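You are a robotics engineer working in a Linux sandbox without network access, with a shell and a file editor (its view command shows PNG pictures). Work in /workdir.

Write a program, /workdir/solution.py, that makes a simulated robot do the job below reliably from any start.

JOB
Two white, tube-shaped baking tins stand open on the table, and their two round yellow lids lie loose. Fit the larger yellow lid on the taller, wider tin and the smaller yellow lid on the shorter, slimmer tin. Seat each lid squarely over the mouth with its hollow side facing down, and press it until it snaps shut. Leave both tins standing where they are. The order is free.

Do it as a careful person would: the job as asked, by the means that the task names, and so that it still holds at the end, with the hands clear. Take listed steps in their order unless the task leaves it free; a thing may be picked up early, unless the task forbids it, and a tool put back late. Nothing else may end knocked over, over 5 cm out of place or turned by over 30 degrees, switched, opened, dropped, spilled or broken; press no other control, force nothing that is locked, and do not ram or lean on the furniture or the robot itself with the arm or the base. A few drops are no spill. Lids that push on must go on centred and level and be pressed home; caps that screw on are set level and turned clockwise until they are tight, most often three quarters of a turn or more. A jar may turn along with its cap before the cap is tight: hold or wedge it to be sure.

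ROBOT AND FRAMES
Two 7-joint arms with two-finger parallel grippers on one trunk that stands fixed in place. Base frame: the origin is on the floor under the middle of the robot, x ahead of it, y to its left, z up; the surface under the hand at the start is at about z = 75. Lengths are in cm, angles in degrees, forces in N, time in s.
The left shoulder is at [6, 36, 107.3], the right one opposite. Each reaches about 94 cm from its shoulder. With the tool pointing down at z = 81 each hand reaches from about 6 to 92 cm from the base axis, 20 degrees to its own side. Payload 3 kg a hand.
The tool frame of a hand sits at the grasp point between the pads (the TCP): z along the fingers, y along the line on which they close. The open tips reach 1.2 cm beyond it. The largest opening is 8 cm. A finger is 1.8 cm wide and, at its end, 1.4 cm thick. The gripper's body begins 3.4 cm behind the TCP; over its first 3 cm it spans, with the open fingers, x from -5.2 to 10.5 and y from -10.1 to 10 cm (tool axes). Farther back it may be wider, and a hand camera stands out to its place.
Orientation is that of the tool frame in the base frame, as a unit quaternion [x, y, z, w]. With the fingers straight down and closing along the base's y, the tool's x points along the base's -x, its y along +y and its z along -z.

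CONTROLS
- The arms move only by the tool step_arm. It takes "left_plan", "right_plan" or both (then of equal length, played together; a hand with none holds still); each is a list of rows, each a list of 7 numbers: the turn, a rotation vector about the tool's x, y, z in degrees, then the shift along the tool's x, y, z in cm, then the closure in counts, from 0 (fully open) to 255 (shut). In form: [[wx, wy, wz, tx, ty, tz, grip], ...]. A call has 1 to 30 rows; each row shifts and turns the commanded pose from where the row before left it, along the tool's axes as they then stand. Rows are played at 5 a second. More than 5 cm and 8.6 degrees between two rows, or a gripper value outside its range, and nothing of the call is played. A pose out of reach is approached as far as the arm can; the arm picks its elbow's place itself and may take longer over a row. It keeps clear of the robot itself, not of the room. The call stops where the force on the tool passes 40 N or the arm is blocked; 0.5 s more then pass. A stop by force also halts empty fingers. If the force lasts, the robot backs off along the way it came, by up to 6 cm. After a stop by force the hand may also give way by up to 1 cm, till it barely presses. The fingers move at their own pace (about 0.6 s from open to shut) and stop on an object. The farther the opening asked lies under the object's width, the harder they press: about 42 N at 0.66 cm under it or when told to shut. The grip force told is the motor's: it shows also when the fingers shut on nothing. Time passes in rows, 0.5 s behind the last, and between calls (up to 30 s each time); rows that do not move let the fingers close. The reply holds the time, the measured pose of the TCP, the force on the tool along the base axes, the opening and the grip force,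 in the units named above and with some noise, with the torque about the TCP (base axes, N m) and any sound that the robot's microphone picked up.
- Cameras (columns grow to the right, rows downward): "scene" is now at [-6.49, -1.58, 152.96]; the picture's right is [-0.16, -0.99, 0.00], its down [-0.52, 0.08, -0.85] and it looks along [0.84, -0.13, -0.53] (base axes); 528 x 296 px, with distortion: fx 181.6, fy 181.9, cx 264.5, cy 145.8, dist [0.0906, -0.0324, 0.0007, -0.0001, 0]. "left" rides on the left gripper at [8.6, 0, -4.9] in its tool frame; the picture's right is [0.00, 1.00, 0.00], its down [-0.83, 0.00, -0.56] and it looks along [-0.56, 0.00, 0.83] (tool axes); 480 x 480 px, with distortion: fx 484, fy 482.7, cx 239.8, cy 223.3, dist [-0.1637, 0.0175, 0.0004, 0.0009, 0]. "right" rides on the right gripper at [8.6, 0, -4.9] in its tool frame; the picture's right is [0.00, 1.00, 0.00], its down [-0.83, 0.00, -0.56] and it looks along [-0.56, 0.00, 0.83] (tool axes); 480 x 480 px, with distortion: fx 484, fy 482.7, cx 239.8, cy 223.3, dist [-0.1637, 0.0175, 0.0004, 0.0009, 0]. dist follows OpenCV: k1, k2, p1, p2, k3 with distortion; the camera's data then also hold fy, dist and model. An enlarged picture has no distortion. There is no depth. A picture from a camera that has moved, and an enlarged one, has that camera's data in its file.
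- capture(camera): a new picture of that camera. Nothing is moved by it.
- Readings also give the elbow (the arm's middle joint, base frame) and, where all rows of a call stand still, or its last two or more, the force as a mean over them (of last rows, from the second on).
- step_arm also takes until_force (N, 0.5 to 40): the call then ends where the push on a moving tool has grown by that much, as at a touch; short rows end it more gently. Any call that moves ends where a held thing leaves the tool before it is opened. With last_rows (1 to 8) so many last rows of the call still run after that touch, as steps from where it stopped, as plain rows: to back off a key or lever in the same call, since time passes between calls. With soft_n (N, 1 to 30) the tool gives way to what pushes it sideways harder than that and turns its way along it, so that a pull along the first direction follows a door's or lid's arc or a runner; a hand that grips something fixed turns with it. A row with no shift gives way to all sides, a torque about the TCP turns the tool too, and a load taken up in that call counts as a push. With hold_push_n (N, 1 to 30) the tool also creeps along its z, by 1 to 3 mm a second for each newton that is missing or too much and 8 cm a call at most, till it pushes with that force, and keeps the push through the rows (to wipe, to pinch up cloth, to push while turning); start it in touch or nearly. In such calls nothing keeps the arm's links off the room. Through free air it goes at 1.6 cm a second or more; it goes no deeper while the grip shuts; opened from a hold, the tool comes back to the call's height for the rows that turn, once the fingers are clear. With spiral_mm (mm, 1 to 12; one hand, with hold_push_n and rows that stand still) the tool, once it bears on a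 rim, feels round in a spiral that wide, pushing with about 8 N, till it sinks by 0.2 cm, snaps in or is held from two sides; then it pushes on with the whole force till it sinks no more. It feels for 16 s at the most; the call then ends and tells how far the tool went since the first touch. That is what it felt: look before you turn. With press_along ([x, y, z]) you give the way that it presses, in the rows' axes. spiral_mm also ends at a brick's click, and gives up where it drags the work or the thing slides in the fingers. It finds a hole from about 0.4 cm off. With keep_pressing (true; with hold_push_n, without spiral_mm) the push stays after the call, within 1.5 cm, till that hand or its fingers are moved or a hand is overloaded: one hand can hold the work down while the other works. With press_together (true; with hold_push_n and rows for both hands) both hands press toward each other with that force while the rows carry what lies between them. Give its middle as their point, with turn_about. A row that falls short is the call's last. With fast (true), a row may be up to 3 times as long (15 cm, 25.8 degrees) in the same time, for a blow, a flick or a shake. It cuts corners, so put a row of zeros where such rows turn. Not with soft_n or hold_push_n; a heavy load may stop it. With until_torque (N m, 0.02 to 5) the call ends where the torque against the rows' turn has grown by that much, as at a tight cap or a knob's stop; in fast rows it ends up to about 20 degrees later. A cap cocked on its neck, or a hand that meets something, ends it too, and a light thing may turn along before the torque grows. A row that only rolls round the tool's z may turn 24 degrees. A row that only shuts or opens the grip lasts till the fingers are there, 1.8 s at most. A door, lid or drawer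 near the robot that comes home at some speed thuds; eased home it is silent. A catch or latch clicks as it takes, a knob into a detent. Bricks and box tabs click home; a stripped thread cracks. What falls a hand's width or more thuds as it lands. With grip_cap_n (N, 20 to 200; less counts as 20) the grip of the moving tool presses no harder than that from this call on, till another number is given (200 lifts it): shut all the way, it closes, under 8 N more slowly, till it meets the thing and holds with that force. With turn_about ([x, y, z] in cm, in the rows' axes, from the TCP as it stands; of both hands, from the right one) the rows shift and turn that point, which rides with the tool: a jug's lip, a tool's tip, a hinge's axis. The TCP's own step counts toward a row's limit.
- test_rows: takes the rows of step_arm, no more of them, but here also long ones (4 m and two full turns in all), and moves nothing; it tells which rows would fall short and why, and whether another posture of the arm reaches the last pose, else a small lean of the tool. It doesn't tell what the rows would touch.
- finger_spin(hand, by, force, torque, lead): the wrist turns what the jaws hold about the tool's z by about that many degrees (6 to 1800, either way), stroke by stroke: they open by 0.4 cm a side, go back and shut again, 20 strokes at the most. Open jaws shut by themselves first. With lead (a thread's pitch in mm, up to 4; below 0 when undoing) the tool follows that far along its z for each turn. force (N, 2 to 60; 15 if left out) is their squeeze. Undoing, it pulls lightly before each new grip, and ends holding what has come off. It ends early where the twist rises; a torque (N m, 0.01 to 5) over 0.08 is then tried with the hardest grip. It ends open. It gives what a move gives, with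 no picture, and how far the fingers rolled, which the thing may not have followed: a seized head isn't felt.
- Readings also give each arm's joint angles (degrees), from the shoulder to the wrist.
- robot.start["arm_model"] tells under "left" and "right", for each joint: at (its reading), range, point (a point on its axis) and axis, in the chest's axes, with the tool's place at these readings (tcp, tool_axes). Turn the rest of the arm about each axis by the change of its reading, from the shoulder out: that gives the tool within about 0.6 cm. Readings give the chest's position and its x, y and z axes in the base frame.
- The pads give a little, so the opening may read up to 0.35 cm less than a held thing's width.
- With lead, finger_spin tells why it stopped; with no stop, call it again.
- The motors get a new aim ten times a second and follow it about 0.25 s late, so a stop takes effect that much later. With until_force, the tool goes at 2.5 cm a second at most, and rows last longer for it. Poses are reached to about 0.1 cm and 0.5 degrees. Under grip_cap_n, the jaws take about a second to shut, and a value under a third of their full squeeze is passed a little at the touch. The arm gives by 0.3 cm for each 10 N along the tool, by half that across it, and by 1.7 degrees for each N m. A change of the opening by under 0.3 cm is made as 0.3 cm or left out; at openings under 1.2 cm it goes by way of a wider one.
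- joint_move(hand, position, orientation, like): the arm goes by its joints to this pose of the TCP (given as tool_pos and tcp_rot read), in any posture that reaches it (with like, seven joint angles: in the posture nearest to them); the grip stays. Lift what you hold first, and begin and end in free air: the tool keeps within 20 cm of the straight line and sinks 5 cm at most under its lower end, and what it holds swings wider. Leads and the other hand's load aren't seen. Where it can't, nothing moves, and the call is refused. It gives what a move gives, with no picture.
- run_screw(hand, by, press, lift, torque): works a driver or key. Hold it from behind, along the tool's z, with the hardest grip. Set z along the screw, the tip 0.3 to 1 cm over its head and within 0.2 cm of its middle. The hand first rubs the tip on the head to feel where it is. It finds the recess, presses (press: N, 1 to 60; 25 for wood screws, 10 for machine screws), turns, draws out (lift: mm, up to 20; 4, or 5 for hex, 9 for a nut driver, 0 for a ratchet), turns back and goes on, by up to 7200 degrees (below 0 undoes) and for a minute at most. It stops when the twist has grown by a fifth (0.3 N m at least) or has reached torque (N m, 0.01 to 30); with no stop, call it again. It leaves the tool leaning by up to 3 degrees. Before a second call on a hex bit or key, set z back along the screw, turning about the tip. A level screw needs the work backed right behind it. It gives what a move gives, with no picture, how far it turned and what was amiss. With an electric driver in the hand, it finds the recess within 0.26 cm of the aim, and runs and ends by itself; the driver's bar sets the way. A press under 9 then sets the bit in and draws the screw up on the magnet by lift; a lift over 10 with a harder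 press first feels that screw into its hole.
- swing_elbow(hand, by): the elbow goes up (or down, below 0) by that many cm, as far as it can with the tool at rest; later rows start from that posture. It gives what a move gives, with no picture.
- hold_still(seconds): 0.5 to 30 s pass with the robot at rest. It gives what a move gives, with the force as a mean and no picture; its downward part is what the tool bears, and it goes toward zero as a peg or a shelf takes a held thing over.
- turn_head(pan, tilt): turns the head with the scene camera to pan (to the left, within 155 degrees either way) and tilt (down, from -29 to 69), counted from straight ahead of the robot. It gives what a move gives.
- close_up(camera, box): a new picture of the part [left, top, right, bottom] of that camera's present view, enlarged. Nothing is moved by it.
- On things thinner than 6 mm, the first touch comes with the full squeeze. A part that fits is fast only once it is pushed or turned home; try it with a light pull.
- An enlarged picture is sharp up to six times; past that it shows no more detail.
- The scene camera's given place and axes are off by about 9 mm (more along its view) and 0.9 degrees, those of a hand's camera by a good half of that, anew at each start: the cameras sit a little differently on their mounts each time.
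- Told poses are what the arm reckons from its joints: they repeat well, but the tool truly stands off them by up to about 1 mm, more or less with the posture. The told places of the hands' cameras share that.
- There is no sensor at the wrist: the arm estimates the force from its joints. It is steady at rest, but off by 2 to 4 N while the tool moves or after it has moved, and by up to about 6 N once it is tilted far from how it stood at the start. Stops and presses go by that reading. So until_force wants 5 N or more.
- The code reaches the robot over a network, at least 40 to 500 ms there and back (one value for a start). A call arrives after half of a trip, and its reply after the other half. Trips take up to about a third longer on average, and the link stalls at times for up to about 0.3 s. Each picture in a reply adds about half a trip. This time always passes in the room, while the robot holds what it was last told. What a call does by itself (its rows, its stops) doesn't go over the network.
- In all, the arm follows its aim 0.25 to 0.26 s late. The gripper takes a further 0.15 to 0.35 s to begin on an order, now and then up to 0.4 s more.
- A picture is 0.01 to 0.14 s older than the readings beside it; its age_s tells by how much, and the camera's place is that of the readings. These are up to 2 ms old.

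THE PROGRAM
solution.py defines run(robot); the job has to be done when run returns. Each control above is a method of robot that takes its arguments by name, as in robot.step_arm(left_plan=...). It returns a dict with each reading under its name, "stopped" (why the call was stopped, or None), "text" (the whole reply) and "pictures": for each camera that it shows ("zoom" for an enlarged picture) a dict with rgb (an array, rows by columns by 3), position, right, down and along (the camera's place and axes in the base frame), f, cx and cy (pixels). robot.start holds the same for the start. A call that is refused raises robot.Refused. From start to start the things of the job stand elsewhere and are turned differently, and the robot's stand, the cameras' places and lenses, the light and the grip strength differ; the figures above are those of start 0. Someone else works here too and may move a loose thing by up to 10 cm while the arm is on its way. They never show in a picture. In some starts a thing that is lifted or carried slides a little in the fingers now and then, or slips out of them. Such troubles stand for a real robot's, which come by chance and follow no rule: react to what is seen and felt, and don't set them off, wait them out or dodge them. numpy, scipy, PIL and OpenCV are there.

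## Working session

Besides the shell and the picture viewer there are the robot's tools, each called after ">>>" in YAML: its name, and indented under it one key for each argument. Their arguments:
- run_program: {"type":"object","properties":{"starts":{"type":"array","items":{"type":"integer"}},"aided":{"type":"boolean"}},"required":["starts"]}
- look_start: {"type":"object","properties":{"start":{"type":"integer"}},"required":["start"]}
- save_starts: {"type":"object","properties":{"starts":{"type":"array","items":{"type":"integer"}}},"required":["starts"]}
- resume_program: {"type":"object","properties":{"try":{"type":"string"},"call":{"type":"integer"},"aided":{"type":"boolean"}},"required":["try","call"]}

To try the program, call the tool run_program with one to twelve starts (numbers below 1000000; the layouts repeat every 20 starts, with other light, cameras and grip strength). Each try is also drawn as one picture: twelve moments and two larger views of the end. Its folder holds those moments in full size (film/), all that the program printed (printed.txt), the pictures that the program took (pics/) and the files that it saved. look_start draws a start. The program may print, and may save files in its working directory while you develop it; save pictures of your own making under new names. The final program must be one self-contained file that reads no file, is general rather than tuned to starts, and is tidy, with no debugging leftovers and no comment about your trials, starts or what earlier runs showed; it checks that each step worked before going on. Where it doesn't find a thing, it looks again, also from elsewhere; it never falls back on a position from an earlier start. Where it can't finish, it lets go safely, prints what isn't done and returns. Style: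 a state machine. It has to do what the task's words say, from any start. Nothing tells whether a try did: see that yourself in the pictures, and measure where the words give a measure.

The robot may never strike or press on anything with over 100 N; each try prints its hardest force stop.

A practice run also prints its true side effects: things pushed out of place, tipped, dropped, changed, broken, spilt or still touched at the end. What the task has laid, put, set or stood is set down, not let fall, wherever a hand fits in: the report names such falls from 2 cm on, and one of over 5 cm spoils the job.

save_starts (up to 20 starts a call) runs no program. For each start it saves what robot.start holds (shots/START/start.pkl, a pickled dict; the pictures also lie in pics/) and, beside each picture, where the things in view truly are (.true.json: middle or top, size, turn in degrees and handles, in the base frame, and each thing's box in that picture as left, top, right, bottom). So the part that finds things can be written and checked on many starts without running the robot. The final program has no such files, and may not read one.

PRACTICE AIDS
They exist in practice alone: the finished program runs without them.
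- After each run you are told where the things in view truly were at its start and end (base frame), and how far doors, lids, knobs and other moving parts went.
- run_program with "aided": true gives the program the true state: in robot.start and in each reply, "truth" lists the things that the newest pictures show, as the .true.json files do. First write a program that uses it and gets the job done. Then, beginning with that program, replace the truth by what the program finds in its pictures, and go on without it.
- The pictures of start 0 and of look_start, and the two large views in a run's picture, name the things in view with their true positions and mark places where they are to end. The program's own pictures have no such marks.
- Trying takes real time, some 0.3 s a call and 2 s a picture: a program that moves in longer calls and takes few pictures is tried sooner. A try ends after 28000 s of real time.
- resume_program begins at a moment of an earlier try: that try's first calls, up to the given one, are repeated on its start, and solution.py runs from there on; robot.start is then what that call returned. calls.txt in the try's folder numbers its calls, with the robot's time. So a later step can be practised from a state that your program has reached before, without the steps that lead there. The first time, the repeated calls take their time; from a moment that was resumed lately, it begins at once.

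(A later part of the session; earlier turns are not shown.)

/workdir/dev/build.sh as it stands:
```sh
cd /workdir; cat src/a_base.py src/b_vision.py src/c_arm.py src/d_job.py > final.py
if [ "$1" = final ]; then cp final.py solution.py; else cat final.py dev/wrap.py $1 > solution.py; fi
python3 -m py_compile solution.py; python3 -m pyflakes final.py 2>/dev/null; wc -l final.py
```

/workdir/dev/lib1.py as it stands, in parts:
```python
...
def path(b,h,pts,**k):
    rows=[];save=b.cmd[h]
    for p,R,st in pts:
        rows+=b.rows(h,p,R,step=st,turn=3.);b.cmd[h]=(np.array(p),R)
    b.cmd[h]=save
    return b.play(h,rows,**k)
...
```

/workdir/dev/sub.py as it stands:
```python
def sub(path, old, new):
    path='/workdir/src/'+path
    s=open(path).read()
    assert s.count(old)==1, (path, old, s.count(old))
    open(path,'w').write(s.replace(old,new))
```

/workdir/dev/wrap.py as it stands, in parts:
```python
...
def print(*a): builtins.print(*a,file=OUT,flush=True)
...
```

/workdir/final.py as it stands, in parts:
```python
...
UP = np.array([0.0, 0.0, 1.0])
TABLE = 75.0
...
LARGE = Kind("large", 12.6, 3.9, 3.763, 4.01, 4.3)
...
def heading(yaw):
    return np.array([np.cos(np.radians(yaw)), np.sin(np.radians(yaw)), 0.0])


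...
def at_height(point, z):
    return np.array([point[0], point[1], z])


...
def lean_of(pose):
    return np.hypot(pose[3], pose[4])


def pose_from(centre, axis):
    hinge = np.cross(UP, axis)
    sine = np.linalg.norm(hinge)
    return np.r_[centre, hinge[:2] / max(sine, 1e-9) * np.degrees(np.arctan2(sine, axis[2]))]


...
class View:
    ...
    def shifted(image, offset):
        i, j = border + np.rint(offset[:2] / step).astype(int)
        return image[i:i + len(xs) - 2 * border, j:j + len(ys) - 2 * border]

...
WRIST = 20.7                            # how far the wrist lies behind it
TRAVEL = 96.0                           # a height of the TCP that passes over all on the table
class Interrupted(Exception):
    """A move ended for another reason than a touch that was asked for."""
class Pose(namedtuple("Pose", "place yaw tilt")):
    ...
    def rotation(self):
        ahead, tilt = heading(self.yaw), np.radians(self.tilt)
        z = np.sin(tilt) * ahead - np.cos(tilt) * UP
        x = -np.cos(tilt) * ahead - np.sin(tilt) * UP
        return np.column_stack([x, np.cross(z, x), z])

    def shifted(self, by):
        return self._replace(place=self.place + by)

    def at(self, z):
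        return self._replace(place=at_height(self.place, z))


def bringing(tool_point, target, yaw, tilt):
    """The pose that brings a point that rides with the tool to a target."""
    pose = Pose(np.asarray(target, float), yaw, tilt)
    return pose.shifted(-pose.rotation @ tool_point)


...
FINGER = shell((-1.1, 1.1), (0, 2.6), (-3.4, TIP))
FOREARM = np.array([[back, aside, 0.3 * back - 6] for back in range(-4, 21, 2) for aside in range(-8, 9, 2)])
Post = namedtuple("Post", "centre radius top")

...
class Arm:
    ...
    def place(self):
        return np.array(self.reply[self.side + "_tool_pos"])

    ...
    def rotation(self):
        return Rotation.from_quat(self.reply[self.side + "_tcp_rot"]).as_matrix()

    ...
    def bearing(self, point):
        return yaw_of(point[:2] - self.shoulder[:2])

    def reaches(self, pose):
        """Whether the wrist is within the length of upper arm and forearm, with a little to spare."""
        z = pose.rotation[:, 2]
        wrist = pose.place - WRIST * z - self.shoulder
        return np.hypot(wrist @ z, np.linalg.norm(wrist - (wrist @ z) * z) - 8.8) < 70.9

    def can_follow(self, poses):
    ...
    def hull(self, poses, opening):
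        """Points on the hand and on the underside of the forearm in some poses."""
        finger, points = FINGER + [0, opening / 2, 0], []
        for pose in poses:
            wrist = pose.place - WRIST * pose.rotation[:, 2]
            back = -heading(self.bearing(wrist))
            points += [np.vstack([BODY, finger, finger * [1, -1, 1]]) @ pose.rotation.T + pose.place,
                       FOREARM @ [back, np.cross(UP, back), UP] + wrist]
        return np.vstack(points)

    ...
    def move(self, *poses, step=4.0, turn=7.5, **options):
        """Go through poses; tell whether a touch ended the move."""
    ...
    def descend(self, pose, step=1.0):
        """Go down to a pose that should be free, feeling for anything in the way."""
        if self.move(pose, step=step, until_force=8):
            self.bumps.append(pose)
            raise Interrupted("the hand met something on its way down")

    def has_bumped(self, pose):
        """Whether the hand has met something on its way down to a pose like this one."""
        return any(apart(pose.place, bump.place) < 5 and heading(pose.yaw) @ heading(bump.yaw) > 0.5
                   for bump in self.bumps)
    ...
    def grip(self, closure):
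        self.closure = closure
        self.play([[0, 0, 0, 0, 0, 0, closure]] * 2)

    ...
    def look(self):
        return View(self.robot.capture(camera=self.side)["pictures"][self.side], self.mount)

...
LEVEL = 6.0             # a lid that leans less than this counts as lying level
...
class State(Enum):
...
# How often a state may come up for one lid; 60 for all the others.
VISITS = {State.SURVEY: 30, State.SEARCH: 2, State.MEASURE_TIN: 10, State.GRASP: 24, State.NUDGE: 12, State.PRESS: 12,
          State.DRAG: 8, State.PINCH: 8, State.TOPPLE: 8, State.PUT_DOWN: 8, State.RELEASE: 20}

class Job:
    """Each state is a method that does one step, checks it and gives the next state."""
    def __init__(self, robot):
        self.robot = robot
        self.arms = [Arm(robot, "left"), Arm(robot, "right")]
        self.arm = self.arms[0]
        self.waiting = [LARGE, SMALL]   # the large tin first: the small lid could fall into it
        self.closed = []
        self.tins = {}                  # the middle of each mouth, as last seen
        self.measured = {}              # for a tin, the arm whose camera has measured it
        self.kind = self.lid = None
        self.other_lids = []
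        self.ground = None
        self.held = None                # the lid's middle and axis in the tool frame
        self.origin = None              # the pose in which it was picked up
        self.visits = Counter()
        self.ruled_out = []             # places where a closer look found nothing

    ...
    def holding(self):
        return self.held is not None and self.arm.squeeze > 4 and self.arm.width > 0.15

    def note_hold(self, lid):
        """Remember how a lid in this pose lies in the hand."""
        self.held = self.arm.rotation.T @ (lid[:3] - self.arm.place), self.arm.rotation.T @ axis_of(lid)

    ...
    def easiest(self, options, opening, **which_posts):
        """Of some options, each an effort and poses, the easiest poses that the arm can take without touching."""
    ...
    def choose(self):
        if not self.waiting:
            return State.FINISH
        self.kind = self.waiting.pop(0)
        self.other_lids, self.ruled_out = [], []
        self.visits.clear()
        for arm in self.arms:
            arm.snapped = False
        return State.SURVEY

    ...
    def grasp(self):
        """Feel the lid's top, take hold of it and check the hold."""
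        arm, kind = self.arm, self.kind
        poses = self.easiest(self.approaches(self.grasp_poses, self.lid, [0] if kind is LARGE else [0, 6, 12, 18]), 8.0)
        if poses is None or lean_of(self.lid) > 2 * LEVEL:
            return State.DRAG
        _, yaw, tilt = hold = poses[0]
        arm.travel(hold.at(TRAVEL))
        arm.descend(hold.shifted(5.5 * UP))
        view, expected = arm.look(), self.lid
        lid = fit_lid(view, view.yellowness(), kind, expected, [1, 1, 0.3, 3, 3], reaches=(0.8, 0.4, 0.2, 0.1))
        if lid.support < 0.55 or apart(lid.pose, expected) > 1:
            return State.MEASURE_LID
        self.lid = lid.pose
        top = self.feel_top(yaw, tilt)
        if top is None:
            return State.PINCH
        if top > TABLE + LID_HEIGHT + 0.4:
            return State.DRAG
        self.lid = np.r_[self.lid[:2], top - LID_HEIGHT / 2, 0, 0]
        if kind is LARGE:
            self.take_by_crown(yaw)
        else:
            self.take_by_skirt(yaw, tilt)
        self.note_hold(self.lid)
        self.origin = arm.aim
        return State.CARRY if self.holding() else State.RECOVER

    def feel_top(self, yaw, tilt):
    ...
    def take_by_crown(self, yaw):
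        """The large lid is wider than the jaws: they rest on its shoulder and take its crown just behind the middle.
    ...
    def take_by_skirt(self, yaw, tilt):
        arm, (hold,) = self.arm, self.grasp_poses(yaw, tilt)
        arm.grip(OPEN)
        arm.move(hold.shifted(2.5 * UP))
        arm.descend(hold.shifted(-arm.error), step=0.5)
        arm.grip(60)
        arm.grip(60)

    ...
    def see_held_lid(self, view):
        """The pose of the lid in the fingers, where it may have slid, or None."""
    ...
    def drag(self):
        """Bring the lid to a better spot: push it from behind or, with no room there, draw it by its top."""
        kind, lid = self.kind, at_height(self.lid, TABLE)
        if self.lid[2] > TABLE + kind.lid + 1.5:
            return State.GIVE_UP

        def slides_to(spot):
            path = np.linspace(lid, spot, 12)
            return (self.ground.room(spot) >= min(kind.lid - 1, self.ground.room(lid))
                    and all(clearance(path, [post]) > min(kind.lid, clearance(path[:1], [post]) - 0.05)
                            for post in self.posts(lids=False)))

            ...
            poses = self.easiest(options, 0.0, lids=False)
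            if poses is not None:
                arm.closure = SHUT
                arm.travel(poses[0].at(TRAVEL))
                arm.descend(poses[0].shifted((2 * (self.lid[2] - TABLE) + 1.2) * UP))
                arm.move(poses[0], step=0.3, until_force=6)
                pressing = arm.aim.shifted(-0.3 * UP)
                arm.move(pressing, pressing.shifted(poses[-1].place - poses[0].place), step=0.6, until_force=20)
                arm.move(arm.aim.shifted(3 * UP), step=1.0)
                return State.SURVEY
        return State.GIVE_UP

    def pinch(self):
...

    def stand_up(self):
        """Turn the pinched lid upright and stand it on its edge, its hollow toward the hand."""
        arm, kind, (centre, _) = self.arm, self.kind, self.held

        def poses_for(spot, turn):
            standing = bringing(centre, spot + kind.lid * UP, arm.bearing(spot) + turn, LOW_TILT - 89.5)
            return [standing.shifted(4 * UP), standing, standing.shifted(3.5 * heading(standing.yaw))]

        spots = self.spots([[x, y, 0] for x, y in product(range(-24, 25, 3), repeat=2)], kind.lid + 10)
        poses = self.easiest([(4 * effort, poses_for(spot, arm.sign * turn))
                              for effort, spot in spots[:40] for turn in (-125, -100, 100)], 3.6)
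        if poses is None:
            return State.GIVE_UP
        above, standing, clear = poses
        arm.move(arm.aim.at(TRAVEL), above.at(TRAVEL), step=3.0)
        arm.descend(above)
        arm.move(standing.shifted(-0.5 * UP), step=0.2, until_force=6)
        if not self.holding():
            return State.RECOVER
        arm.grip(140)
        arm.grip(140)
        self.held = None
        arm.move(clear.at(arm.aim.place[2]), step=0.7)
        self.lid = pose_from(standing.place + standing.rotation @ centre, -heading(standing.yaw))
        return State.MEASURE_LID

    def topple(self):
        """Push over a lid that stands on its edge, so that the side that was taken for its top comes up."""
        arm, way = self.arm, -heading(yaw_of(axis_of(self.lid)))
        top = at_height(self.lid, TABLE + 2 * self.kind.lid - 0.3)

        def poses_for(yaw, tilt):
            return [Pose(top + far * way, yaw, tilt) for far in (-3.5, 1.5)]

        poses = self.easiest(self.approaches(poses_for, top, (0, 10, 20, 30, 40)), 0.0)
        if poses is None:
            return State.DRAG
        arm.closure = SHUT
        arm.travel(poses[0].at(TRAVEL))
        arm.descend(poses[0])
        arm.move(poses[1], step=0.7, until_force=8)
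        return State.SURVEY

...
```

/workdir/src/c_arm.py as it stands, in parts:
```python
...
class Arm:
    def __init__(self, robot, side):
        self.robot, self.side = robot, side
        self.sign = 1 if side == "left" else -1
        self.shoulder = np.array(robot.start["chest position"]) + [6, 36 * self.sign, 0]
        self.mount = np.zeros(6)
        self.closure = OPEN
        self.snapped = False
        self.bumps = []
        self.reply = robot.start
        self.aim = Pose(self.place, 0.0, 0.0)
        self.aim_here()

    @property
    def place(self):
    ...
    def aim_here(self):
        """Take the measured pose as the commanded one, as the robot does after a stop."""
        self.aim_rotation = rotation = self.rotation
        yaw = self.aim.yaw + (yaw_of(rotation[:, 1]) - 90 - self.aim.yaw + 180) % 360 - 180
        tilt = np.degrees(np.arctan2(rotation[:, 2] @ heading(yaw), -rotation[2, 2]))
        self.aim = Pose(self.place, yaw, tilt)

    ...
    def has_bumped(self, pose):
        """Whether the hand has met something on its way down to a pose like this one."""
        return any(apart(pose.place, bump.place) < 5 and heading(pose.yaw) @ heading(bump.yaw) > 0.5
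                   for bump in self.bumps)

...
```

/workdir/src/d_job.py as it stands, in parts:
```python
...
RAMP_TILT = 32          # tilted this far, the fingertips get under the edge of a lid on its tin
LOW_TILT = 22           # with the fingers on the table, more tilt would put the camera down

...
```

```bash
cd /workdir && cp final.py /workdir/dev/final_070.py && python3 - <<'EOF'
import sys;sys.path.insert(0,'dev')
from sub import sub
sub('c_arm.py','''FOREARM = np.array([[back, aside, 0.3 * back - 6] for back in range(-4, 21, 2) for aside in range(-8, 9, 2)])
''','''FOREARM = np.array([[back, aside, 0.4 * max(back - 5, 0) - 6]
                    for back in range(-6, 17, 2) for aside in range(-10, 11, 2)])
''')
sub('c_arm.py','''    def reaches(self, pose):
        """Whether the wrist is within the length of upper arm and forearm, with a little to spare."""
        z = pose.rotation[:, 2]
        wrist = pose.place - WRIST * z - self.shoulder
        return np.hypot(wrist @ z, np.linalg.norm(wrist - (wrist @ z) * z) - 8.8) < 70.9
''','''    def forearm_end(self, pose):
        """The joint that lies beside the wrist, on the side of the shoulder."""
        z = pose.rotation[:, 2]
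        wrist = pose.place - WRIST * z
        inward = self.shoulder - wrist - ((self.shoulder - wrist) @ z) * z
        return wrist + 8.8 * inward / np.linalg.norm(inward)

    def reaches(self, pose):
        """Whether a pose is within the length of upper arm and forearm, with a little to spare."""
        return np.linalg.norm(self.forearm_end(pose) - self.shoulder) < 70.9
''')
sub('c_arm.py','''            wrist = pose.place - WRIST * pose.rotation[:, 2]
            back = -heading(self.bearing(wrist))
''','''            joint = self.forearm_end(pose)
            back = -heading(self.bearing(joint))
''')
sub('c_arm.py','''[back, np.cross(UP, back), UP] + wrist]''','''[back, np.cross(UP, back), UP] + joint]''')
sub('c_arm.py','''        if self.move(pose, step=step, until_force=8):
            self.bumps.append(pose)
            raise Interrupted("the hand met something on its way down")
''','''        try:
            if self.move(pose, step=step, until_force=8):
                raise Interrupted("the hand met something on its way down")
        except Interrupted:
            self.bumps.append(pose)
            raise
''')
s=open('src/d_job.py').read()
a=s.index('    def stand_up(self):');b=s.index('    def topple(self):')
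s=s[:a]+'''    def stand_up(self):
        """Turn the pinched lid upright, as seen in the fingers, and stand it on its edge, hollow toward the hand."""
        arm, kind = self.arm, self.kind

        def poses_for(spot, yaw):
            centre, axis = self.held
            upright = np.degrees(np.arctan2(axis[0], axis[2])) - 90.5
            pose = bringing(centre, at_height(spot, TABLE + kind.lid), yaw, upright)
            return [pose.shifted(3 * UP), pose, pose.shifted(3.5 * heading(yaw))]

        spots = self.spots([[x, y, 0] for x, y in product(range(-24, 25, 3), repeat=2)], kind.lid + 10)
        poses = self.easiest([(4 * effort, poses_for(spot, arm.bearing(spot) + arm.sign * turn))
                              for effort, spot in spots[:60] for turn in (-125, -100, 100)], 3.6)
        if poses is None:
            return State.GIVE_UP
        arm.move(arm.aim.at(TRAVEL), poses[0].at(TRAVEL), step=3.0)
        arm.descend(poses[0])
        lid = self.see_held_lid(arm.look())
        if lid is None or not self.holding():
            return State.RECOVER
        self.note_hold(lid)
        above, standing, clear = poses_for(lid, arm.aim.yaw)
        arm.move(above)
        arm.move(standing.shifted(-0.5 * UP), step=0.2, until_force=6)
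        arm.grip(140)
        arm.grip(140)
        self.held = None
        arm.move(clear.at(arm.aim.place[2]), step=0.7)
        self.lid = pose_from(at_height(lid, TABLE + kind.lid), -heading(standing.yaw))
        return State.MEASURE_LID

'''+s[b:]
open('src/d_job.py','w').write(s)
EOF
cat > /tmp/su3.py <<'EOF'


def topple(self):
    self.n_up=getattr(self,'n_up',0)+1
    if self.n_up>=4: return State.DONE
    self.lid[3:]*=-1
    return _topple(self)
_topple=Job.topple;Job.topple=topple
_see=Job.see_held_lid
def see(self,view):
    l=_see(self,view);t=self.robot.T.get('L');print('   seen',l,l is not None and round(lean_of(l),1),t and (t['centre'],t['tilt']));return l
Job.see_held_lid=see
EOF
sed -i "s/s.n<480/s.n<800/" dev/wrap.py; bash dev/build.sh /tmp/su3.py
```

```text
1373 final.py
```

>>> resume_program:
  try: "070_start511"
  call: 136
  aided: true

```text
start 511: the program ran to its end; ended at 850 s after 333 calls; force stops 0; side effects: none; picture: runs/073_start511/film.png
truly, at the start (base frame, cm): cocoa tin middle [61.4, 12.6, 81.3], turned -161.0 degrees; empty baking powder tin middle [59.5, -15.7, 80.0], turned -162.0 degrees; lid middle [65.0, 26.0, 75.9], turned -90.0 degrees; lid middle [63.0, -2.0, 75.9], turned -90.0 degrees
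truly, at the end (base frame, cm): cocoa tin middle [61.4, 12.6, 81.3], turned -161.0 degrees; empty baking powder tin middle [59.5, -15.7, 80.0], turned -162.0 degrees
truly, parts that move: kitchen scale tare button slides from 0 (shut) to 2 (open) mm: -0 at the start, -0 to -0 on the way, -0 at the end
```

```bash
cd /workdir && cut -c1-170 runs/073_start511/out.txt
```

```text
0/2 Tr SURVEY>PLAN tin [61.  12.5] e[-0.4 -0.1] lid [78.69 10.09 74.41] 0
3/9 Tl MEASURE_TIN>PLAN tin [61.45 12.59] e[ 0.05 -0.01]
14/10 Tl MEASURE_LID>GRASP lid [77.52 10.13 76.06] 0 e[ 0.02 -0.17  0.16] 180
16/11 Tl GRASP>PINCH lid [77.51 10.23 76.06] 1 e[ 0.01 -0.07  0.16] 180
23/11 Tl PINCH>STAND_UP held [ 0.18 -4.14  1.14] [21.2  0. ] w0.4 g34.2 y-70 t22
29/11 Tl STAND_UP>None lid [77.51 10.23 76.06] 1 e[ 0.01 -0.07  0.16] 180 x
STAND_UP: the hand fell short of its aim
33/11 Tl RECOVER>PUT_DOWN
34/11 Tl PUT_DOWN>RELEASE
   seen None False ([77.7, 10.0, 75.9], 180)
37/12 Tl RELEASE>SURVEY
40/14 Tr SURVEY>PLAN tin [61.45 12.59] e[ 0.05 -0.01] lid [79.39  9.9  74.36] 0
44/15 Tl MEASURE_LID>GRASP lid [77.67  9.86 76.1 ] 0 e[-0.03 -0.14  0.2 ] 180
46/16 Tl GRASP>PINCH lid [77.72  9.96 76.08] 1 e[ 0.02 -0.04  0.18] 180
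53/16 Tl PINCH>STAND_UP held [ 0.14 -4.14  1.19] [21.3  0.2] w0.31 g34.1 y-70 t22
   seen [71.54 25.14 82.36 94.44  0.15] 94.4 ([71.5, 25.0, 82.3], 94)
59/17 Tl STAND_UP>MEASURE_LID lid [71.54 25.14 79.3 ] 90 e[ 0.04  0.14 -3.  ] 94 x x x touch
72/18 Tl MEASURE_LID>TOPPLE lid [71.82 25.1  78.96] 90 e[ 0.22 -0.   -0.34] 90
74/18 Tl TOPPLE>SURVEY
78/20 Tr SURVEY>PLAN tin [61.45 12.59] e[ 0.05 -0.01] lid [72.41 20.05 74.98] 0
82/21 Tl MEASURE_LID>GRASP lid [71.32 19.76 76.06] 0 e[ 0.02 -0.14  0.16] 180
84/22 Tl GRASP>PINCH lid [71.3  19.85 76.08] 1 e[ 0.   -0.05  0.18] 180
91/22 Tl PINCH>STAND_UP held [ 0.24 -4.16  1.16] [21.4  0.1] w0.4 g33.9 y-34 t22
   seen [74.34 19.96 82.35 91.88 -3.69] 92.0 ([74.3, 19.9, 82.3], 92)
97/23 Tl STAND_UP>MEASURE_LID lid [74.34 19.96 79.3 ] 90 e[ 0.04  0.06 -3.  ] 92 touch
106/24 Tl MEASURE_LID>PLAN lid [74.12 14.85 76.15] 0 e[-0.18 -5.05 -6.15] 92
108/25 Tl MEASURE_LID>GRASP lid [74.16 14.8  76.02] 0 e[-0.14 -5.1  -6.28] 92
110/26 Tl GRASP>PINCH lid [74.16 14.92 76.12] 1 e[-0.14 -4.98 -6.18] 92
117/26 Tl PINCH>STAND_UP held [ 0.18 -4.2   1.03] [21.4 -0.1] w0.4 g33.5 y-67 t22
   seen [74.02 20.98 82.44 94.47 -4.06] 94.6 ([74.0, 20.8, 82.3], 95)
123/27 Tl STAND_UP>MEASURE_LID lid [74.02 20.98 79.3 ] 90 e[ 0.02  0.18 -3.  ] 95 touch
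133/29 Tl MEASURE_LID>TOPPLE lid [72.14 21.13 79.21] 91 e[ 0.04  0.03 -0.09] 90
137/29 Tl TOPPLE>SURVEY
141/31 Tr SURVEY>SEARCH tin [61.45 12.59] e[ 0.05 -0.01]
145/32 Tl SEARCH>PLAN tin [61.45 12.59] e[ 0.05 -0.01] lid [71.17 16.11 75.9 ] 0 e[ 0.07 -0.19 -0.  ] 180
147/33 Tl MEASURE_LID>GRASP lid [71.13 16.18 76.06] 0 e[ 0.03 -0.12  0.16] 180
149/34 Tl GRASP>PINCH lid [71.15 16.36 76.15] 2 e[0.05 0.06 0.25] 180
156/34 Tl PINCH>STAND_UP held [ 0.14 -4.07  1.19] [21.4 -0.1] w0.34 g34.1 y-107 t22
   seen [74.12 19.27 82.48 89.76 -7.03] 90.0 ([74.1, 19.2, 82.5], 89)
162/35 Tl STAND_UP>MEASURE_LID lid [74.12 19.27 79.3 ] 90 e[ 0.02  0.07 -3.2 ] 89 touch
172/36 Tl MEASURE_LID>PLAN lid [75.13 14.55 76.15] 0 e[-0.07 -0.05  0.25] 180
174/37 Tl MEASURE_LID>GRASP lid [75.22 14.51 76.02] 0 e[ 0.02 -0.09  0.12] 180
176/38 Tl GRASP>PINCH lid [75.19 14.63 76.1 ] 1 e[-0.01  0.03  0.2 ] 180
183/38 Tl PINCH>STAND_UP held [ 0.13 -4.13  1.19] [21.3  0.2] w0.37 g33.8 y-67 t22
189/38 Tl STAND_UP>None lid [75.19 14.63 76.1 ] 1 e[-0.01  0.03  0.2 ] 180
STAND_UP: the hand fell short of its aim
192/38 Tl RECOVER>PUT_DOWN
193/38 Tl PUT_DOWN>None
PUT_DOWN: the hand fell short of its aim
194/38 Tl RECOVER>PUT_DOWN
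195/38 Tl PUT_DOWN>RELEASE touch
   seen None False ([75.2, 14.6, 75.9], 180)
198/39 Tl RELEASE>SURVEY
201/41 Tr SURVEY>SEARCH tin [61.45 12.59] e[ 0.05 -0.01]
205/42 Tl SEARCH>PLAN tin [61.45 12.59] e[ 0.05 -0.01] lid [75.35 14.18 76.11] 0 e[ 0.15 -0.42  0.21] 180
207/43 Tl MEASURE_LID>GRASP lid [75.42 14.29 76.03] 0 e[ 0.22 -0.31  0.13] 180
209/44 Tl GRASP>PINCH lid [75.44 14.45 76.12] 1 e[ 0.24 -0.15  0.22] 180
216/44 Tl PINCH>STAND_UP held [ 0.16 -4.23  1.1 ] [21.6 -0. ] w0.31 g34.0 y-67 t22
222/44 Tl STAND_UP>None lid [75.44 14.45 76.12] 1 e[ 0.24 -0.15  0.22] 180
STAND_UP: the hand fell short of its aim
225/44 Tl RECOVER>PUT_DOWN
226/44 Tl PUT_DOWN>None
PUT_DOWN: the hand fell short of its aim
227/44 Tl RECOVER>PUT_DOWN
228/44 Tl PUT_DOWN>None
PUT_DOWN: the hand fell short of its aim
229/44 Tl RECOVER>PUT_DOWN
230/44 Tl PUT_DOWN>RELEASE touch
   seen None False ([75.6, 14.3, 75.9], 180)
233/45 Tl RELEASE>SURVEY
236/47 Tr SURVEY>SEARCH tin [61.45 12.59] e[ 0.05 -0.01]
240/48 Tl SEARCH>PLAN tin [61.45 12.59] e[ 0.05 -0.01] lid [75.5  14.11 76.07] 0 e[-0.1  -0.19  0.17] 180
242/49 Tl MEASURE_LID>GRASP lid [75.59 14.22 76.05] 0 e[-0.01 -0.08  0.15] 180
244/50 Tl GRASP>PINCH lid [75.57 14.44 76.05] 1 e[-0.03  0.14  0.15] 180
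251/50 Tl PINCH>STAND_UP held [ 0.1  -4.15  1.01] [21.7 -0.1] w0.34 g33.5 y-67 t22
257/50 Tl STAND_UP>None lid [75.57 14.44 76.05] 1 e[-0.03  0.14  0.15] 180
STAND_UP: the hand fell short of its aim
260/50 Tl RECOVER>PUT_DOWN
261/50 Tl PUT_DOWN>None
PUT_DOWN: the hand fell short of its aim
262/50 Tl RECOVER>PUT_DOWN
263/50 Tl PUT_DOWN>RELEASE touch
   seen None False ([76.0, 13.9, 75.9], 180)
266/51 Tl RELEASE>SURVEY
269/53 Tr SURVEY>SEARCH tin [61.45 12.59] e[ 0.05 -0.01]
273/54 Tl SEARCH>PLAN tin [61.45 12.59] e[ 0.05 -0.01] lid [75.91 13.7  76.11] 0 e[-0.09 -0.2   0.21] 180
275/55 Tl MEASURE_LID>GRASP lid [76.02 13.8  76.04] 0 e[ 0.02 -0.1   0.14] 180
277/56 Tl GRASP>PINCH lid [76.01 13.99 76.04] 1 e[0.01 0.09 0.14] 180
Giving up on the large lid.
284/56 Tl GIVE_UP>CHOOSE
284/58 tr SURVEY>PLAN tin [ 59.5  -15.75] e[ 0.   -0.05] lid [64.26 -2.21 74.7 ] 0
288/65 tr MEASURE_TIN>PLAN tin [ 59.48 -15.64] e[-0.02  0.06]
299/66 tr MEASURE_LID>GRASP lid [62.86 -2.03 76.09] 0 e[-0.14 -0.03  0.19] 0
301/67 tr GRASP>CARRY lid [62.94 -1.99 75.91] 0 e[-0.06  0.01  0.01] 0 held [0.07 0.05 0.55] [-0.4 -0. ] w6.76 g27.3 y41 t0 touch
   seen [ 59.26 -15.83  89.17   3.44  -7.53] 8.3 ([76.0, 13.9, 75.9], 180)
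313/68 tr CARRY>SEAT tin [ 59.49 -15.7 ] e[-0.01  0.  ] held [ 0.04 -0.06  0.64] [ 0.5 -0.6] w6.76 g27.1 y21 t7 e[0.02 0.08 0.03] 7
316/68 tr SEAT>RELEASE
   seen None False ([76.0, 13.9, 75.9], 180)
318/69 tr RELEASE>INSPECT
321/71 tr INSPECT>PRESS lid [ 59.5  -15.62  84.6 ] 0 e[-0.    0.08 -0.  ] 0
324/71 tr PRESS>INSPECT snap touch
329/73 tr INSPECT>CHOOSE lid [ 59.5  -15.65  84.47] 0 e[ 0.    0.05 -0.03] 0
332/73 tr FINISH>DONE
The large lid is NOT fitted.
The small lid is pressed home.
time 849.9
```

```bash
cd /workdir && python3 - <<'EOF'
import sys;sys.path.insert(0,'dev')
from sub import sub
s=open('src/d_job.py').read()
a=s.index('    def stand_up(self):');b=s.index('    def topple(self):')
s=s[:a]+'''    def stand_up(self):
        """Turn the pinched lid upright, as seen in the fingers, and stand it on its edge, hollow toward the hand."""
        arm, kind = self.arm, self.kind

        def poses_for(spot, yaw):
            centre, axis = self.held
            tilt = np.degrees(np.arctan2(axis[0], axis[2])) + STANDING - 180
            pose = bringing(centre, at_height(spot, TABLE + kind.lid), yaw, tilt)
            turned = pose.at(TRAVEL)._replace(tilt=0)
            return [turned, pose.at(TRAVEL), pose.shifted(3 * UP), pose, pose.shifted(3.5 * heading(yaw))]

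        arm.move(arm.aim.at(TRAVEL), step=3.0)
        spots = self.spots([[x, y, 0] for x, y in product(range(-24, 25, 3), repeat=2)], kind.lid + 10)
        poses = self.easiest([(4 * effort, poses_for(spot, arm.bearing(spot) + arm.sign * turn))
                              for effort, spot in spots[:60] for turn in (-125, -100, 100)], 3.6)
        if poses is None:
            return State.GIVE_UP
        arm.move(*poses[:2], step=3.0)
        arm.descend(poses[2])
        lid = self.see_held_lid(arm.look())
        if lid is None or not self.holding():
            return State.RECOVER
        self.note_hold(lid)
        above, standing, clear = poses_for(lid, arm.aim.yaw)[2:]
        arm.move(above)
        arm.move(standing.shifted(-0.5 * UP), step=0.2, until_force=6)
        arm.grip(140)
        arm.grip(140)
        self.held = None
        arm.move(clear.at(arm.aim.place[2]), step=0.7)
        self.lid = pose_from(at_height(lid, TABLE + kind.lid), -heading(standing.yaw))
        return State.MEASURE_LID

'''+s[b:]
open('src/d_job.py','w').write(s)
sub('d_job.py','''LOW_TILT = 22 ''','''STANDING = 91.5         # a lid that is set on its edge at this lean neither falls nor rocks over onto its heavy top
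LOW_TILT = 22 ''')
sub('c_arm.py','''            self.aim_here()
            raise Interrupted("the hand fell short of its aim")''','''            self.aim_here()
            self.bumps.append(poses[-1])
            raise Interrupted("the hand fell short of its aim")''')
sub('c_arm.py','''"""Whether the hand has met something on its way down to a pose like this one."""''','''"""Whether the hand has been held up on its way to a pose like this one."""''')
EOF
sed -i 's/n_up>=4/n_up>=7/' /tmp/su3.py; echo 'VISITS.update({State.PINCH:9,State.TOPPLE:9})
Job.give_up=lambda self: State.DONE' >> /tmp/su3.py; bash dev/build.sh /tmp/su3.py
```

```text
1377 final.py
```

>>> resume_program:
  try: "070_start511"
  call: 136
  aided: true

```text
start 511: the program ran to its end; ended at 977 s after 424 calls; force stops 0; side effects: none; picture: runs/074_start511/film.png
truly, at the start (base frame, cm): cocoa tin middle [61.4, 12.6, 81.3], turned -161.0 degrees; empty baking powder tin middle [59.5, -15.7, 80.0], turned -162.0 degrees; lid middle [65.0, 26.0, 75.9], turned -90.0 degrees; lid middle [63.0, -2.0, 75.9], turned -90.0 degrees
truly, at the end (base frame, cm): cocoa tin middle [61.5, 12.6, 81.3], turned -163.0 degrees; empty baking powder tin middle [59.6, -15.7, 80.0], turned -161.0 degrees
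truly, parts that move: kitchen scale tare button slides from 0 (shut) to 2 (open) mm: -0 at the start, -0 to -0 on the way, -0 at the end
```

```bash
cd /workdir && grep -v -E "SURVEY>PLAN|GRASP>PINCH|TOPPLE>SURVEY" runs/074_start511/out.txt | cut -c1-130
```

```text
3/9 Tl MEASURE_TIN>PLAN tin [61.45 12.59] e[ 0.05 -0.01]
14/10 Tl MEASURE_LID>GRASP lid [77.49 10.15 76.08] 0 e[-0.01 -0.15  0.18] 180
23/11 Tl PINCH>STAND_UP held [ 0.09 -4.21  1.18] [21.3 -0. ] w0.4 g33.7 y-70 t22
   seen [74.25 19.24 82.35 93.49 -8.21] 93.9 ([74.2, 19.2, 82.4], 93)
29/12 Tl STAND_UP>MEASURE_LID lid [74.25 19.24 79.3 ] 90 e[ 0.05  0.04 -3.1 ] 93 touch
40/14 Tl MEASURE_LID>TOPPLE lid [72.36 19.81 79.13] 91 e[ 0.06  0.01 -0.07] 90
48/16 Tr SURVEY>SEARCH tin [61.45 12.59] e[ 0.05 -0.01]
52/17 Tl SEARCH>PLAN tin [61.45 12.59] e[ 0.05 -0.01] lid [70.87 14.91 75.98] 0 e[-0.03 -0.19  0.08] 180
54/18 Tl MEASURE_LID>GRASP lid [70.94 15.16 76.18] 0 e[0.04 0.06 0.28] 180
56/18 Tl GRASP>DRAG lid [70.94 15.16 76.18] 0 e[0.04 0.06 0.28] 180
56/18 Tl DRAG>SURVEY from [70.94 15.16] to [71.44 13.63] y-138 t22
62/20 Tr SURVEY>SEARCH tin [61.45 12.59] e[ 0.05 -0.01]
66/21 Tl SEARCH>PLAN tin [61.45 12.59] e[ 0.05 -0.01] lid [75.28  9.44 76.15] 0 e[-0.12 -0.16  0.25] 180
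68/22 Tl MEASURE_LID>GRASP lid [75.39  9.46 76.12] 0 e[-0.01 -0.14  0.22] 180
77/23 Tl PINCH>STAND_UP held [ 0.09 -4.15  1.09] [21.5 -0.1] w0.37 g34.2 y-71 t22
   seen [75.44 18.83 82.27 96.26 -3.3 ] 96.3 ([75.4, 18.8, 82.2], 96)
83/24 Tl STAND_UP>MEASURE_LID lid [75.44 18.83 79.3 ] 90 e[ 0.04  0.03 -2.9 ] 96 touch
94/25 Tl MEASURE_LID>TOPPLE lid [75.93 18.78 78.85] 91 e[ 0.23 -0.02 -0.35] 90
100/27 Tr SURVEY>SEARCH tin [61.45 12.59] e[ 0.05 -0.01]
104/28 Tl SEARCH>PLAN tin [61.45 12.59] e[ 0.05 -0.01] lid [75.42 13.34 76.11] 0 e[-0.08 -0.16  0.21] 180
106/29 Tl MEASURE_LID>GRASP lid [75.57 13.45 76.06] 0 e[ 0.07 -0.05  0.16] 180
115/30 Tl PINCH>STAND_UP held [ 0.06 -4.16  1.12] [21.4  0.4] w0.37 g34.4 y-68 t22
121/30 Tl STAND_UP>None lid [75.56 13.56 76.14] 1 e[0.06 0.06 0.24] 180 thud  (left hand): the held thing left the tool; the comma
STAND_UP: stopped in row 14 (left hand): the held thing left the tool; the commanded pose is now the measured one
124/30 Tl RECOVER>SURVEY
131/33 Tl MEASURE_LID>GRASP lid [80.13  6.19 76.13] 0 e[ 0.03 -0.11  0.23] 180
133/33 Tl GRASP>DRAG lid [80.13  6.19 76.13] 0 e[ 0.03 -0.11  0.23] 180
133/33 Tl DRAG>SURVEY from [80.13  6.19] to [80.13  4.92] y38 t22
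143/36 Tl MEASURE_LID>GRASP lid [78.06 -0.43 76.14] 0 e[ 0.06 -0.03  0.24] 180
145/36 Tl GRASP>DRAG lid [78.06 -0.43 76.14] 0 e[ 0.06 -0.03  0.24] 180
145/36 Tr DRAG>SURVEY from [78.06 -0.43] to [77.65  0.9 ] y6 t22
156/39 Tl MEASURE_LID>GRASP lid [74.88  5.75 76.14] 0 e[-0.02 -0.05  0.24] 180
165/40 Tl PINCH>STAND_UP held [ 0.18 -4.12  0.99] [21.5  0.1] w0.4 g34.0 y-74 t22
   seen [ 74.78  14.93  82.35  91.31 -11.89] 92.1 ([74.7, 14.9, 82.3], 92)
171/41 Tl STAND_UP>MEASURE_LID lid [74.78 14.93 79.3 ] 90 e[ 0.08  0.03 -3.  ] 92 touch
182/42 Tl MEASURE_LID>TOPPLE lid [76.2  14.77 78.95] 91 e[ 0.2  -0.03 -0.25] 90
192/45 Tl MEASURE_LID>GRASP lid [75.3   9.42 76.14] 0 e[-0.   -0.08  0.24] 180
201/46 Tl PINCH>STAND_UP held [0.12 4.15 1.16] [21.3 -0.1] w0.34 g33.6 y39 t22
   seen [ 72.56   6.48  82.46  90.92 -21.77] 93.5 ([72.5, 6.4, 82.4], 94)
208/47 Tl STAND_UP>MEASURE_LID lid [72.56  6.48 79.3 ] 90 e[ 0.06  0.08 -3.1 ] 94 touch
218/47 Tl MEASURE_LID>None lid [72.56  6.48 79.3 ] 90 e[ 0.06  0.08 -3.1 ] 94
MEASURE_LID: the hand fell short of its aim
219/47 Tl RECOVER>SURVEY
226/50 Tl MEASURE_LID>TOPPLE lid [73.98  5.98 79.02] 91 e[ 0.18 -0.02 -0.28] 90
232/52 Tr SURVEY>SEARCH tin [61.45 12.59] e[ 0.05 -0.01]
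236/53 Tl SEARCH>PLAN tin [61.45 12.59] e[ 0.05 -0.01] lid [75.43  9.47 76.13] 0 e[-0.07 -0.03  0.23] 0
238/54 Tl MEASURE_LID>GRASP lid [75.44  9.58 76.19] 0 e[-0.06  0.08  0.29] 0
240/59 Tl GRASP>CARRY lid [76.66 10.09 75.97] 0 e[-0.04 -0.01  0.07] 0 held [-1.56  0.07  1.8 ] [-0.1 -0.2] w7.78 g18.9 y22 t0 tou
260/59 Tl CARRY>None tin [61.45 12.59] e[ 0.05 -0.01] held [-1.56  0.07  1.8 ] [-0.1 -0.2] w7.53 g0.1 y22 t-0 e[  0.1    0.16 -15.
CARRY: stopped in row 6 (left hand): the held thing left the tool; the commanded pose is now the measured one
261/59 Tl RECOVER>SURVEY
264/61 Tr SURVEY>SEARCH tin [61.45 12.59] e[ 0.05 -0.01]
268/62 Tl SEARCH>PLAN tin [61.45 12.59] e[ 0.05 -0.01] lid [75.84  9.74 76.09] 0 e[-0.06 -0.16  0.19] 0
270/63 Tl MEASURE_LID>GRASP lid [75.87  9.89 76.16] 0 e[-0.03 -0.01  0.26] 0
272/68 Tl GRASP>CARRY lid [76.74 10.36 75.97] 0 e[ 0.04 -0.04  0.07] 0 held [-1.5   0.02  1.78] [-0.2 -0. ] w7.81 g19.5 y22 t0 tou
292/68 Tl CARRY>None tin [61.45 12.59] e[ 0.05 -0.01] held [-1.5   0.02  1.78] [-0.2 -0. ] w7.44 g0.0 y22 t0 e[  0.02  -0.02 -11.4
CARRY: stopped in row 5 (left hand): the held thing left the tool; the commanded pose is now the measured one
293/68 Tl RECOVER>SURVEY
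296/70 Tr SURVEY>SEARCH tin [61.45 12.59] e[ 0.05 -0.01]
300/71 Tl SEARCH>PLAN tin [61.45 12.59] e[ 0.05 -0.01] lid [75.58 10.02 76.09] 0 e[-0.02 -0.08  0.19] 0
302/72 Tl MEASURE_LID>GRASP lid [75.57 10.13 76.16] 0 e[-0.03  0.03  0.26] 0
304/77 Tl GRASP>CARRY lid [74.89  9.76 75.96] 0 e[-0.01  0.06  0.06] 0 held [-1.74 -0.01  1.8 ] [0.1 0. ] w7.78 g18.6 y-140 t0 tou
324/77 Tl CARRY>None tin [61.45 12.59] e[ 0.05 -0.01] held [-1.74 -0.01  1.8 ] [0.1 0. ] w7.53 g0.0 y-140 t0 e[ -0.1   -0.1  -10.7
CARRY: stopped in row 5 (left hand): the held thing left the tool; the commanded pose is now the measured one
325/77 Tl RECOVER>SURVEY
328/79 Tr SURVEY>SEARCH tin [61.45 12.59] e[ 0.05 -0.01]
332/80 Tl SEARCH>PLAN tin [61.45 12.59] e[ 0.05 -0.01] lid [75.28 10.14 76.14] 0 e[-0.12 -0.06  0.24] 0
334/81 Tl MEASURE_LID>GRASP lid [75.32 10.26 76.16] 0 e[-0.08  0.06  0.26] 0
336/86 Tl GRASP>CARRY lid [74.19  9.91 75.97] 0 e[0.09 0.01 0.07] 0 held [-1.7  -0.06  1.79] [0.1 0. ] w7.75 g18.9 y-158 t0 touch
   seen [61.28 12.84 91.79 -2.94 -7.26] 7.8 ([61.2, 12.8, 91.8], 7)
356/87 Tl CARRY>SEAT tin [61.44 12.58] e[ 0.04 -0.02] held [-1.81 -0.01  1.88] [ 0.7 -0.1] w7.75 g18.0 y-23 t7 e[-0.05  0.07  0.01
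359/87 Tl SEAT>RELEASE
   seen None False ([61.5, 12.6, 87.1], 0)
361/88 Tl RELEASE>INSPECT
364/90 Tl INSPECT>PRESS lid [61.56 12.62 87.23] 0 e[0.06 0.02 0.13] 0
367/90 Tl PRESS>INSPECT snap touch
372/92 Tl INSPECT>CHOOSE lid [61.56 12.62 87.12] 0 e[0.06 0.02 0.12] 0
379/101 tr MEASURE_TIN>PLAN tin [ 59.49 -15.66] e[-0.01  0.04]
390/102 tr MEASURE_LID>GRASP lid [62.89 -2.03 76.07] 0 e[-0.11 -0.03  0.17] 0
392/103 tr GRASP>CARRY lid [62.95 -1.99 75.92] 0 e[-0.05  0.01  0.02] 0 held [-0.03 -0.01  0.58] [-0.1 -0. ] w6.76 g23.9 y41 t0 to
   seen [ 59.28 -15.71  89.17   2.85  -7.15] 7.7 ([61.5, 12.6, 87.0], 0)
404/104 tr CARRY>SEAT tin [ 59.5  -15.65] e[-0.    0.05] held [-0.09  0.03  0.61] [ 0.6 -0.3] w6.7 g22.1 y21 t7 e[-0.01  0.1   0.0
407/104 tr SEAT>RELEASE
   seen None False ([61.5, 12.6, 87.0], 0)
409/105 tr RELEASE>INSPECT
412/107 tr INSPECT>PRESS lid [ 59.52 -15.66  84.61] 0 e[0.02 0.04 0.01] 0
415/107 tr PRESS>INSPECT snap touch
420/109 tr INSPECT>CHOOSE lid [ 59.54 -15.62  84.46] 0 e[-0.06  0.08 -0.04] 0
423/109 tr FINISH>DONE
The large lid is pressed home.
The small lid is pressed home.
time 977.4
```

```bash
cd /workdir && cat > /tmp/g1.py <<'EOF'


_su=Job.slide_up
def su(self,yaw):
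    r=_su(self,yaw);t=self.robot.T.get('L');print('    slide',round(yaw),round(r,2),self.arm.place,self.arm.error,self.arm.reply['left_force'],t and (t['centre'],t['tilt']));return r
Job.slide_up=su
VISITS[State.GRASP]=3
Job.give_up=lambda self: State.DONE
EOF
bash dev/build.sh /tmp/g1.py
```

```text
1377 final.py
```

>>> resume_program:
  try: "070_start511"
  call: 240
  aided: true

```text
start 511: the program ran to its end; ended at 675 s after 142 calls; force stops 0; side effects: none; picture: runs/075_start511/film.png
truly, at the start (base frame, cm): cocoa tin middle [61.4, 12.6, 81.3], turned -161.0 degrees; empty baking powder tin middle [59.5, -15.7, 80.0], turned -162.0 degrees; lid middle [65.0, 26.0, 75.9], turned -90.0 degrees; lid middle [63.0, -2.0, 75.9], turned -90.0 degrees
truly, at the end (base frame, cm): cocoa tin middle [61.4, 12.6, 81.3], turned -162.0 degrees; empty baking powder tin middle [59.5, -15.7, 80.0], turned -162.0 degrees
truly, parts that move: kitchen scale tare button slides from 0 (shut) to 2 (open) mm: -0 at the start, -0 to -0 on the way, -0 at the end
```

```bash
cd /workdir && cut -c1-190 runs/075_start511/out.txt
```

```text
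0/2 Tr SURVEY>PLAN tin [61.  12.5] e[-0.4 -0.1] lid [78.17 13.47 75.47] 0
4/9 Tl MEASURE_TIN>PLAN tin [61.44 12.58] e[ 0.04 -0.02]
15/10 Tl MEASURE_LID>GRASP lid [78.4  13.74 76.05] 0 e[-0.   -0.16  0.15] 180
17/11 Tl GRASP>PINCH lid [78.45 13.82 75.97] 1 e[ 0.05 -0.08  0.07] 180
24/11 Tl PINCH>STAND_UP held [ 0.12 -4.11  1.15] [21.4  0.1] w0.31 g34.1 y-67 t22
30/12 Tl STAND_UP>MEASURE_LID lid [75.23 16.8  79.3 ] 90 e[ 0.03  0.1  -3.  ] 99 touch
40/13 Tl MEASURE_LID>TOPPLE lid [75.39 16.76 78.97] 91 e[ 0.19 -0.04 -0.33] 90
42/13 Tl TOPPLE>SURVEY
46/15 Tr SURVEY>SEARCH tin [61.44 12.58] e[ 0.04 -0.02]
50/16 Tl SEARCH>PLAN tin [61.44 12.58] e[ 0.04 -0.02] lid [76.25 21.33 74.63] 0 e[ 0.85  0.03 -1.27] 0
52/17 Tl MEASURE_LID>GRASP lid [75.38 21.33 76.12] 0 e[-0.02  0.03  0.22] 0
    slide -19 1.4 [74.25 21.71 77.94] [-0.08 -0.03 -0.01] [-0.4, 2.1, 0.3] ([75.6, 21.2, 75.9], 0)
    slide -12 1.42 [74.33 21.41 77.83] [-0.11 -0.05 -0.08] [-0.2, 1.7, -0.3] ([75.8, 21.1, 75.9], 0)
    slide -4 1.44 [74.47 21.21 77.9 ] [-0.1  -0.01 -0.07] [-1.0, 1.4, 0.9] ([75.9, 21.1, 75.9], 0)
    slide -19 1.54 [74.72 21.48 77.93] [-0.1  -0.03 -0.03] [-1.2, 1.3, 0.4] ([76.2, 20.9, 75.9], 0)
54/22 Tl GRASP>CARRY lid [76.17 20.98 75.96] 0 e[-0.03  0.08  0.06] 0 held [-1.69  0.02  1.78] [-0.2  0. ] w7.78 g18.8 y-19 t0 touch
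74/23 Tl CARRY>SEAT tin [61.44 12.59] e[ 0.04 -0.01] held [-1.96  0.01  1.87] [0.7 0.1] w7.69 g19.7 y-23 t7 e[0.   0.08 0.01] 7
77/23 Tl SEAT>RELEASE
79/24 Tl RELEASE>INSPECT
82/26 Tl INSPECT>PRESS lid [61.49 12.63 87.2 ] 0 e[0.09 0.03 0.1 ] 0
85/26 Tl PRESS>INSPECT snap touch
90/28 Tl INSPECT>CHOOSE lid [61.5  12.56 87.12] 0 e[ 0.1  -0.04  0.12] 0
93/30 tr SURVEY>PLAN tin [ 59.25 -15.75] e[-0.25 -0.05] lid [63.88 -2.31 74.6 ] 0
97/37 tr MEASURE_TIN>PLAN tin [ 59.49 -15.67] e[-0.01  0.03]
108/38 tr MEASURE_LID>GRASP lid [62.89 -2.02 76.06] 0 e[-0.11 -0.02  0.16] 0
110/39 tr GRASP>CARRY lid [62.92 -1.97 75.91] 0 e[-0.08  0.03  0.01] 0 held [-0.02  0.01  0.63] [-0.3  0. ] w6.76 g23.9 y41 t0 touch
122/40 tr CARRY>SEAT tin [ 59.49 -15.64] e[-0.01  0.06] held [-0.12  0.04  1.4 ] [ 0.7 -0. ] w6.63 g20.0 y21 t7 e[-0.05  0.09  0.07] 7
125/40 tr SEAT>RELEASE
127/41 tr RELEASE>INSPECT
130/43 tr INSPECT>PRESS lid [ 59.45 -15.68  84.57] 0 e[-0.05  0.02 -0.03] 0
133/43 tr PRESS>INSPECT snap touch
138/45 tr INSPECT>CHOOSE lid [ 59.5  -15.65  84.47] 0 e[ 0.    0.05 -0.03] 0
141/45 tr FINISH>DONE
The large lid is pressed home.
The small lid is pressed home.
time 675.1
```

```bash
cd /workdir && python3 - <<'EOF'
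import sys;sys.path.insert(0,'dev')
from sub import sub
sub('d_job.py','''        self.visits = Counter()
''','''        self.misses = 0                 # grasps in a row that haven't held
        self.visits = Counter()
''')
sub('d_job.py','''        self.other_lids, self.ruled_out = [], []
''','''        self.other_lids, self.ruled_out, self.misses = [], [], 0
''')
sub('d_job.py','''        if poses is None or lean_of(self.lid) > 2 * LEVEL:
            return State.DRAG''','''        if poses is None or lean_of(self.lid) > 2 * LEVEL or self.misses > 1:
            return State.DRAG''')
sub('d_job.py','''        if kind is LARGE:
            self.take_by_crown(yaw)
        else:
            self.take_by_skirt(yaw, tilt)
        self.note_hold(self.lid)
        self.origin = arm.aim
        return State.CARRY if self.holding() else State.RECOVER
''','''        self.misses += 1
        if kind is LARGE:
            self.take_by_crown(yaw)
        else:
            self.take_by_skirt(yaw, tilt)
        self.note_hold(self.lid)
        self.origin = arm.aim
        if not self.holding():
            return State.RECOVER
        self.misses = 0
        return State.CARRY
''')
sub('d_job.py','''        kind, lid = self.kind, at_height(self.lid, TABLE)
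        if self.lid[2]''','''        kind, lid, self.misses = self.kind, at_height(self.lid, TABLE), 0
        if self.lid[2]''')
sub('d_job.py','''                arm.move(arm.aim.shifted(3 * UP), step=1.0)
                return State.SURVEY
        return State.GIVE_UP
''','''                arm.move(arm.aim.shifted(3 * UP), step=1.0)
                break
        return State.SURVEY
''')
sub('d_job.py','''VISITS = {State.SURVEY: 30, State.SEARCH: 2, State.MEASURE_TIN: 10, State.GRASP: 24, State.NUDGE: 12, State.PRESS: 12,
          State.DRAG: 8, State.PINCH: 8, State.TOPPLE: 8, State.PUT_DOWN: 8, State.RELEASE: 20}''',
'''VISITS = {State.SURVEY: 40, State.SEARCH: 2, State.MEASURE_TIN: 10, State.GRASP: 36, State.NUDGE: 12, State.PRESS: 12,
          State.DRAG: 10, State.PINCH: 10, State.TOPPLE: 10, State.PUT_DOWN: 12, State.RELEASE: 24}''')
EOF
bash dev/build.sh; awk 'length>120' final.py
```

```text
1382 final.py
```

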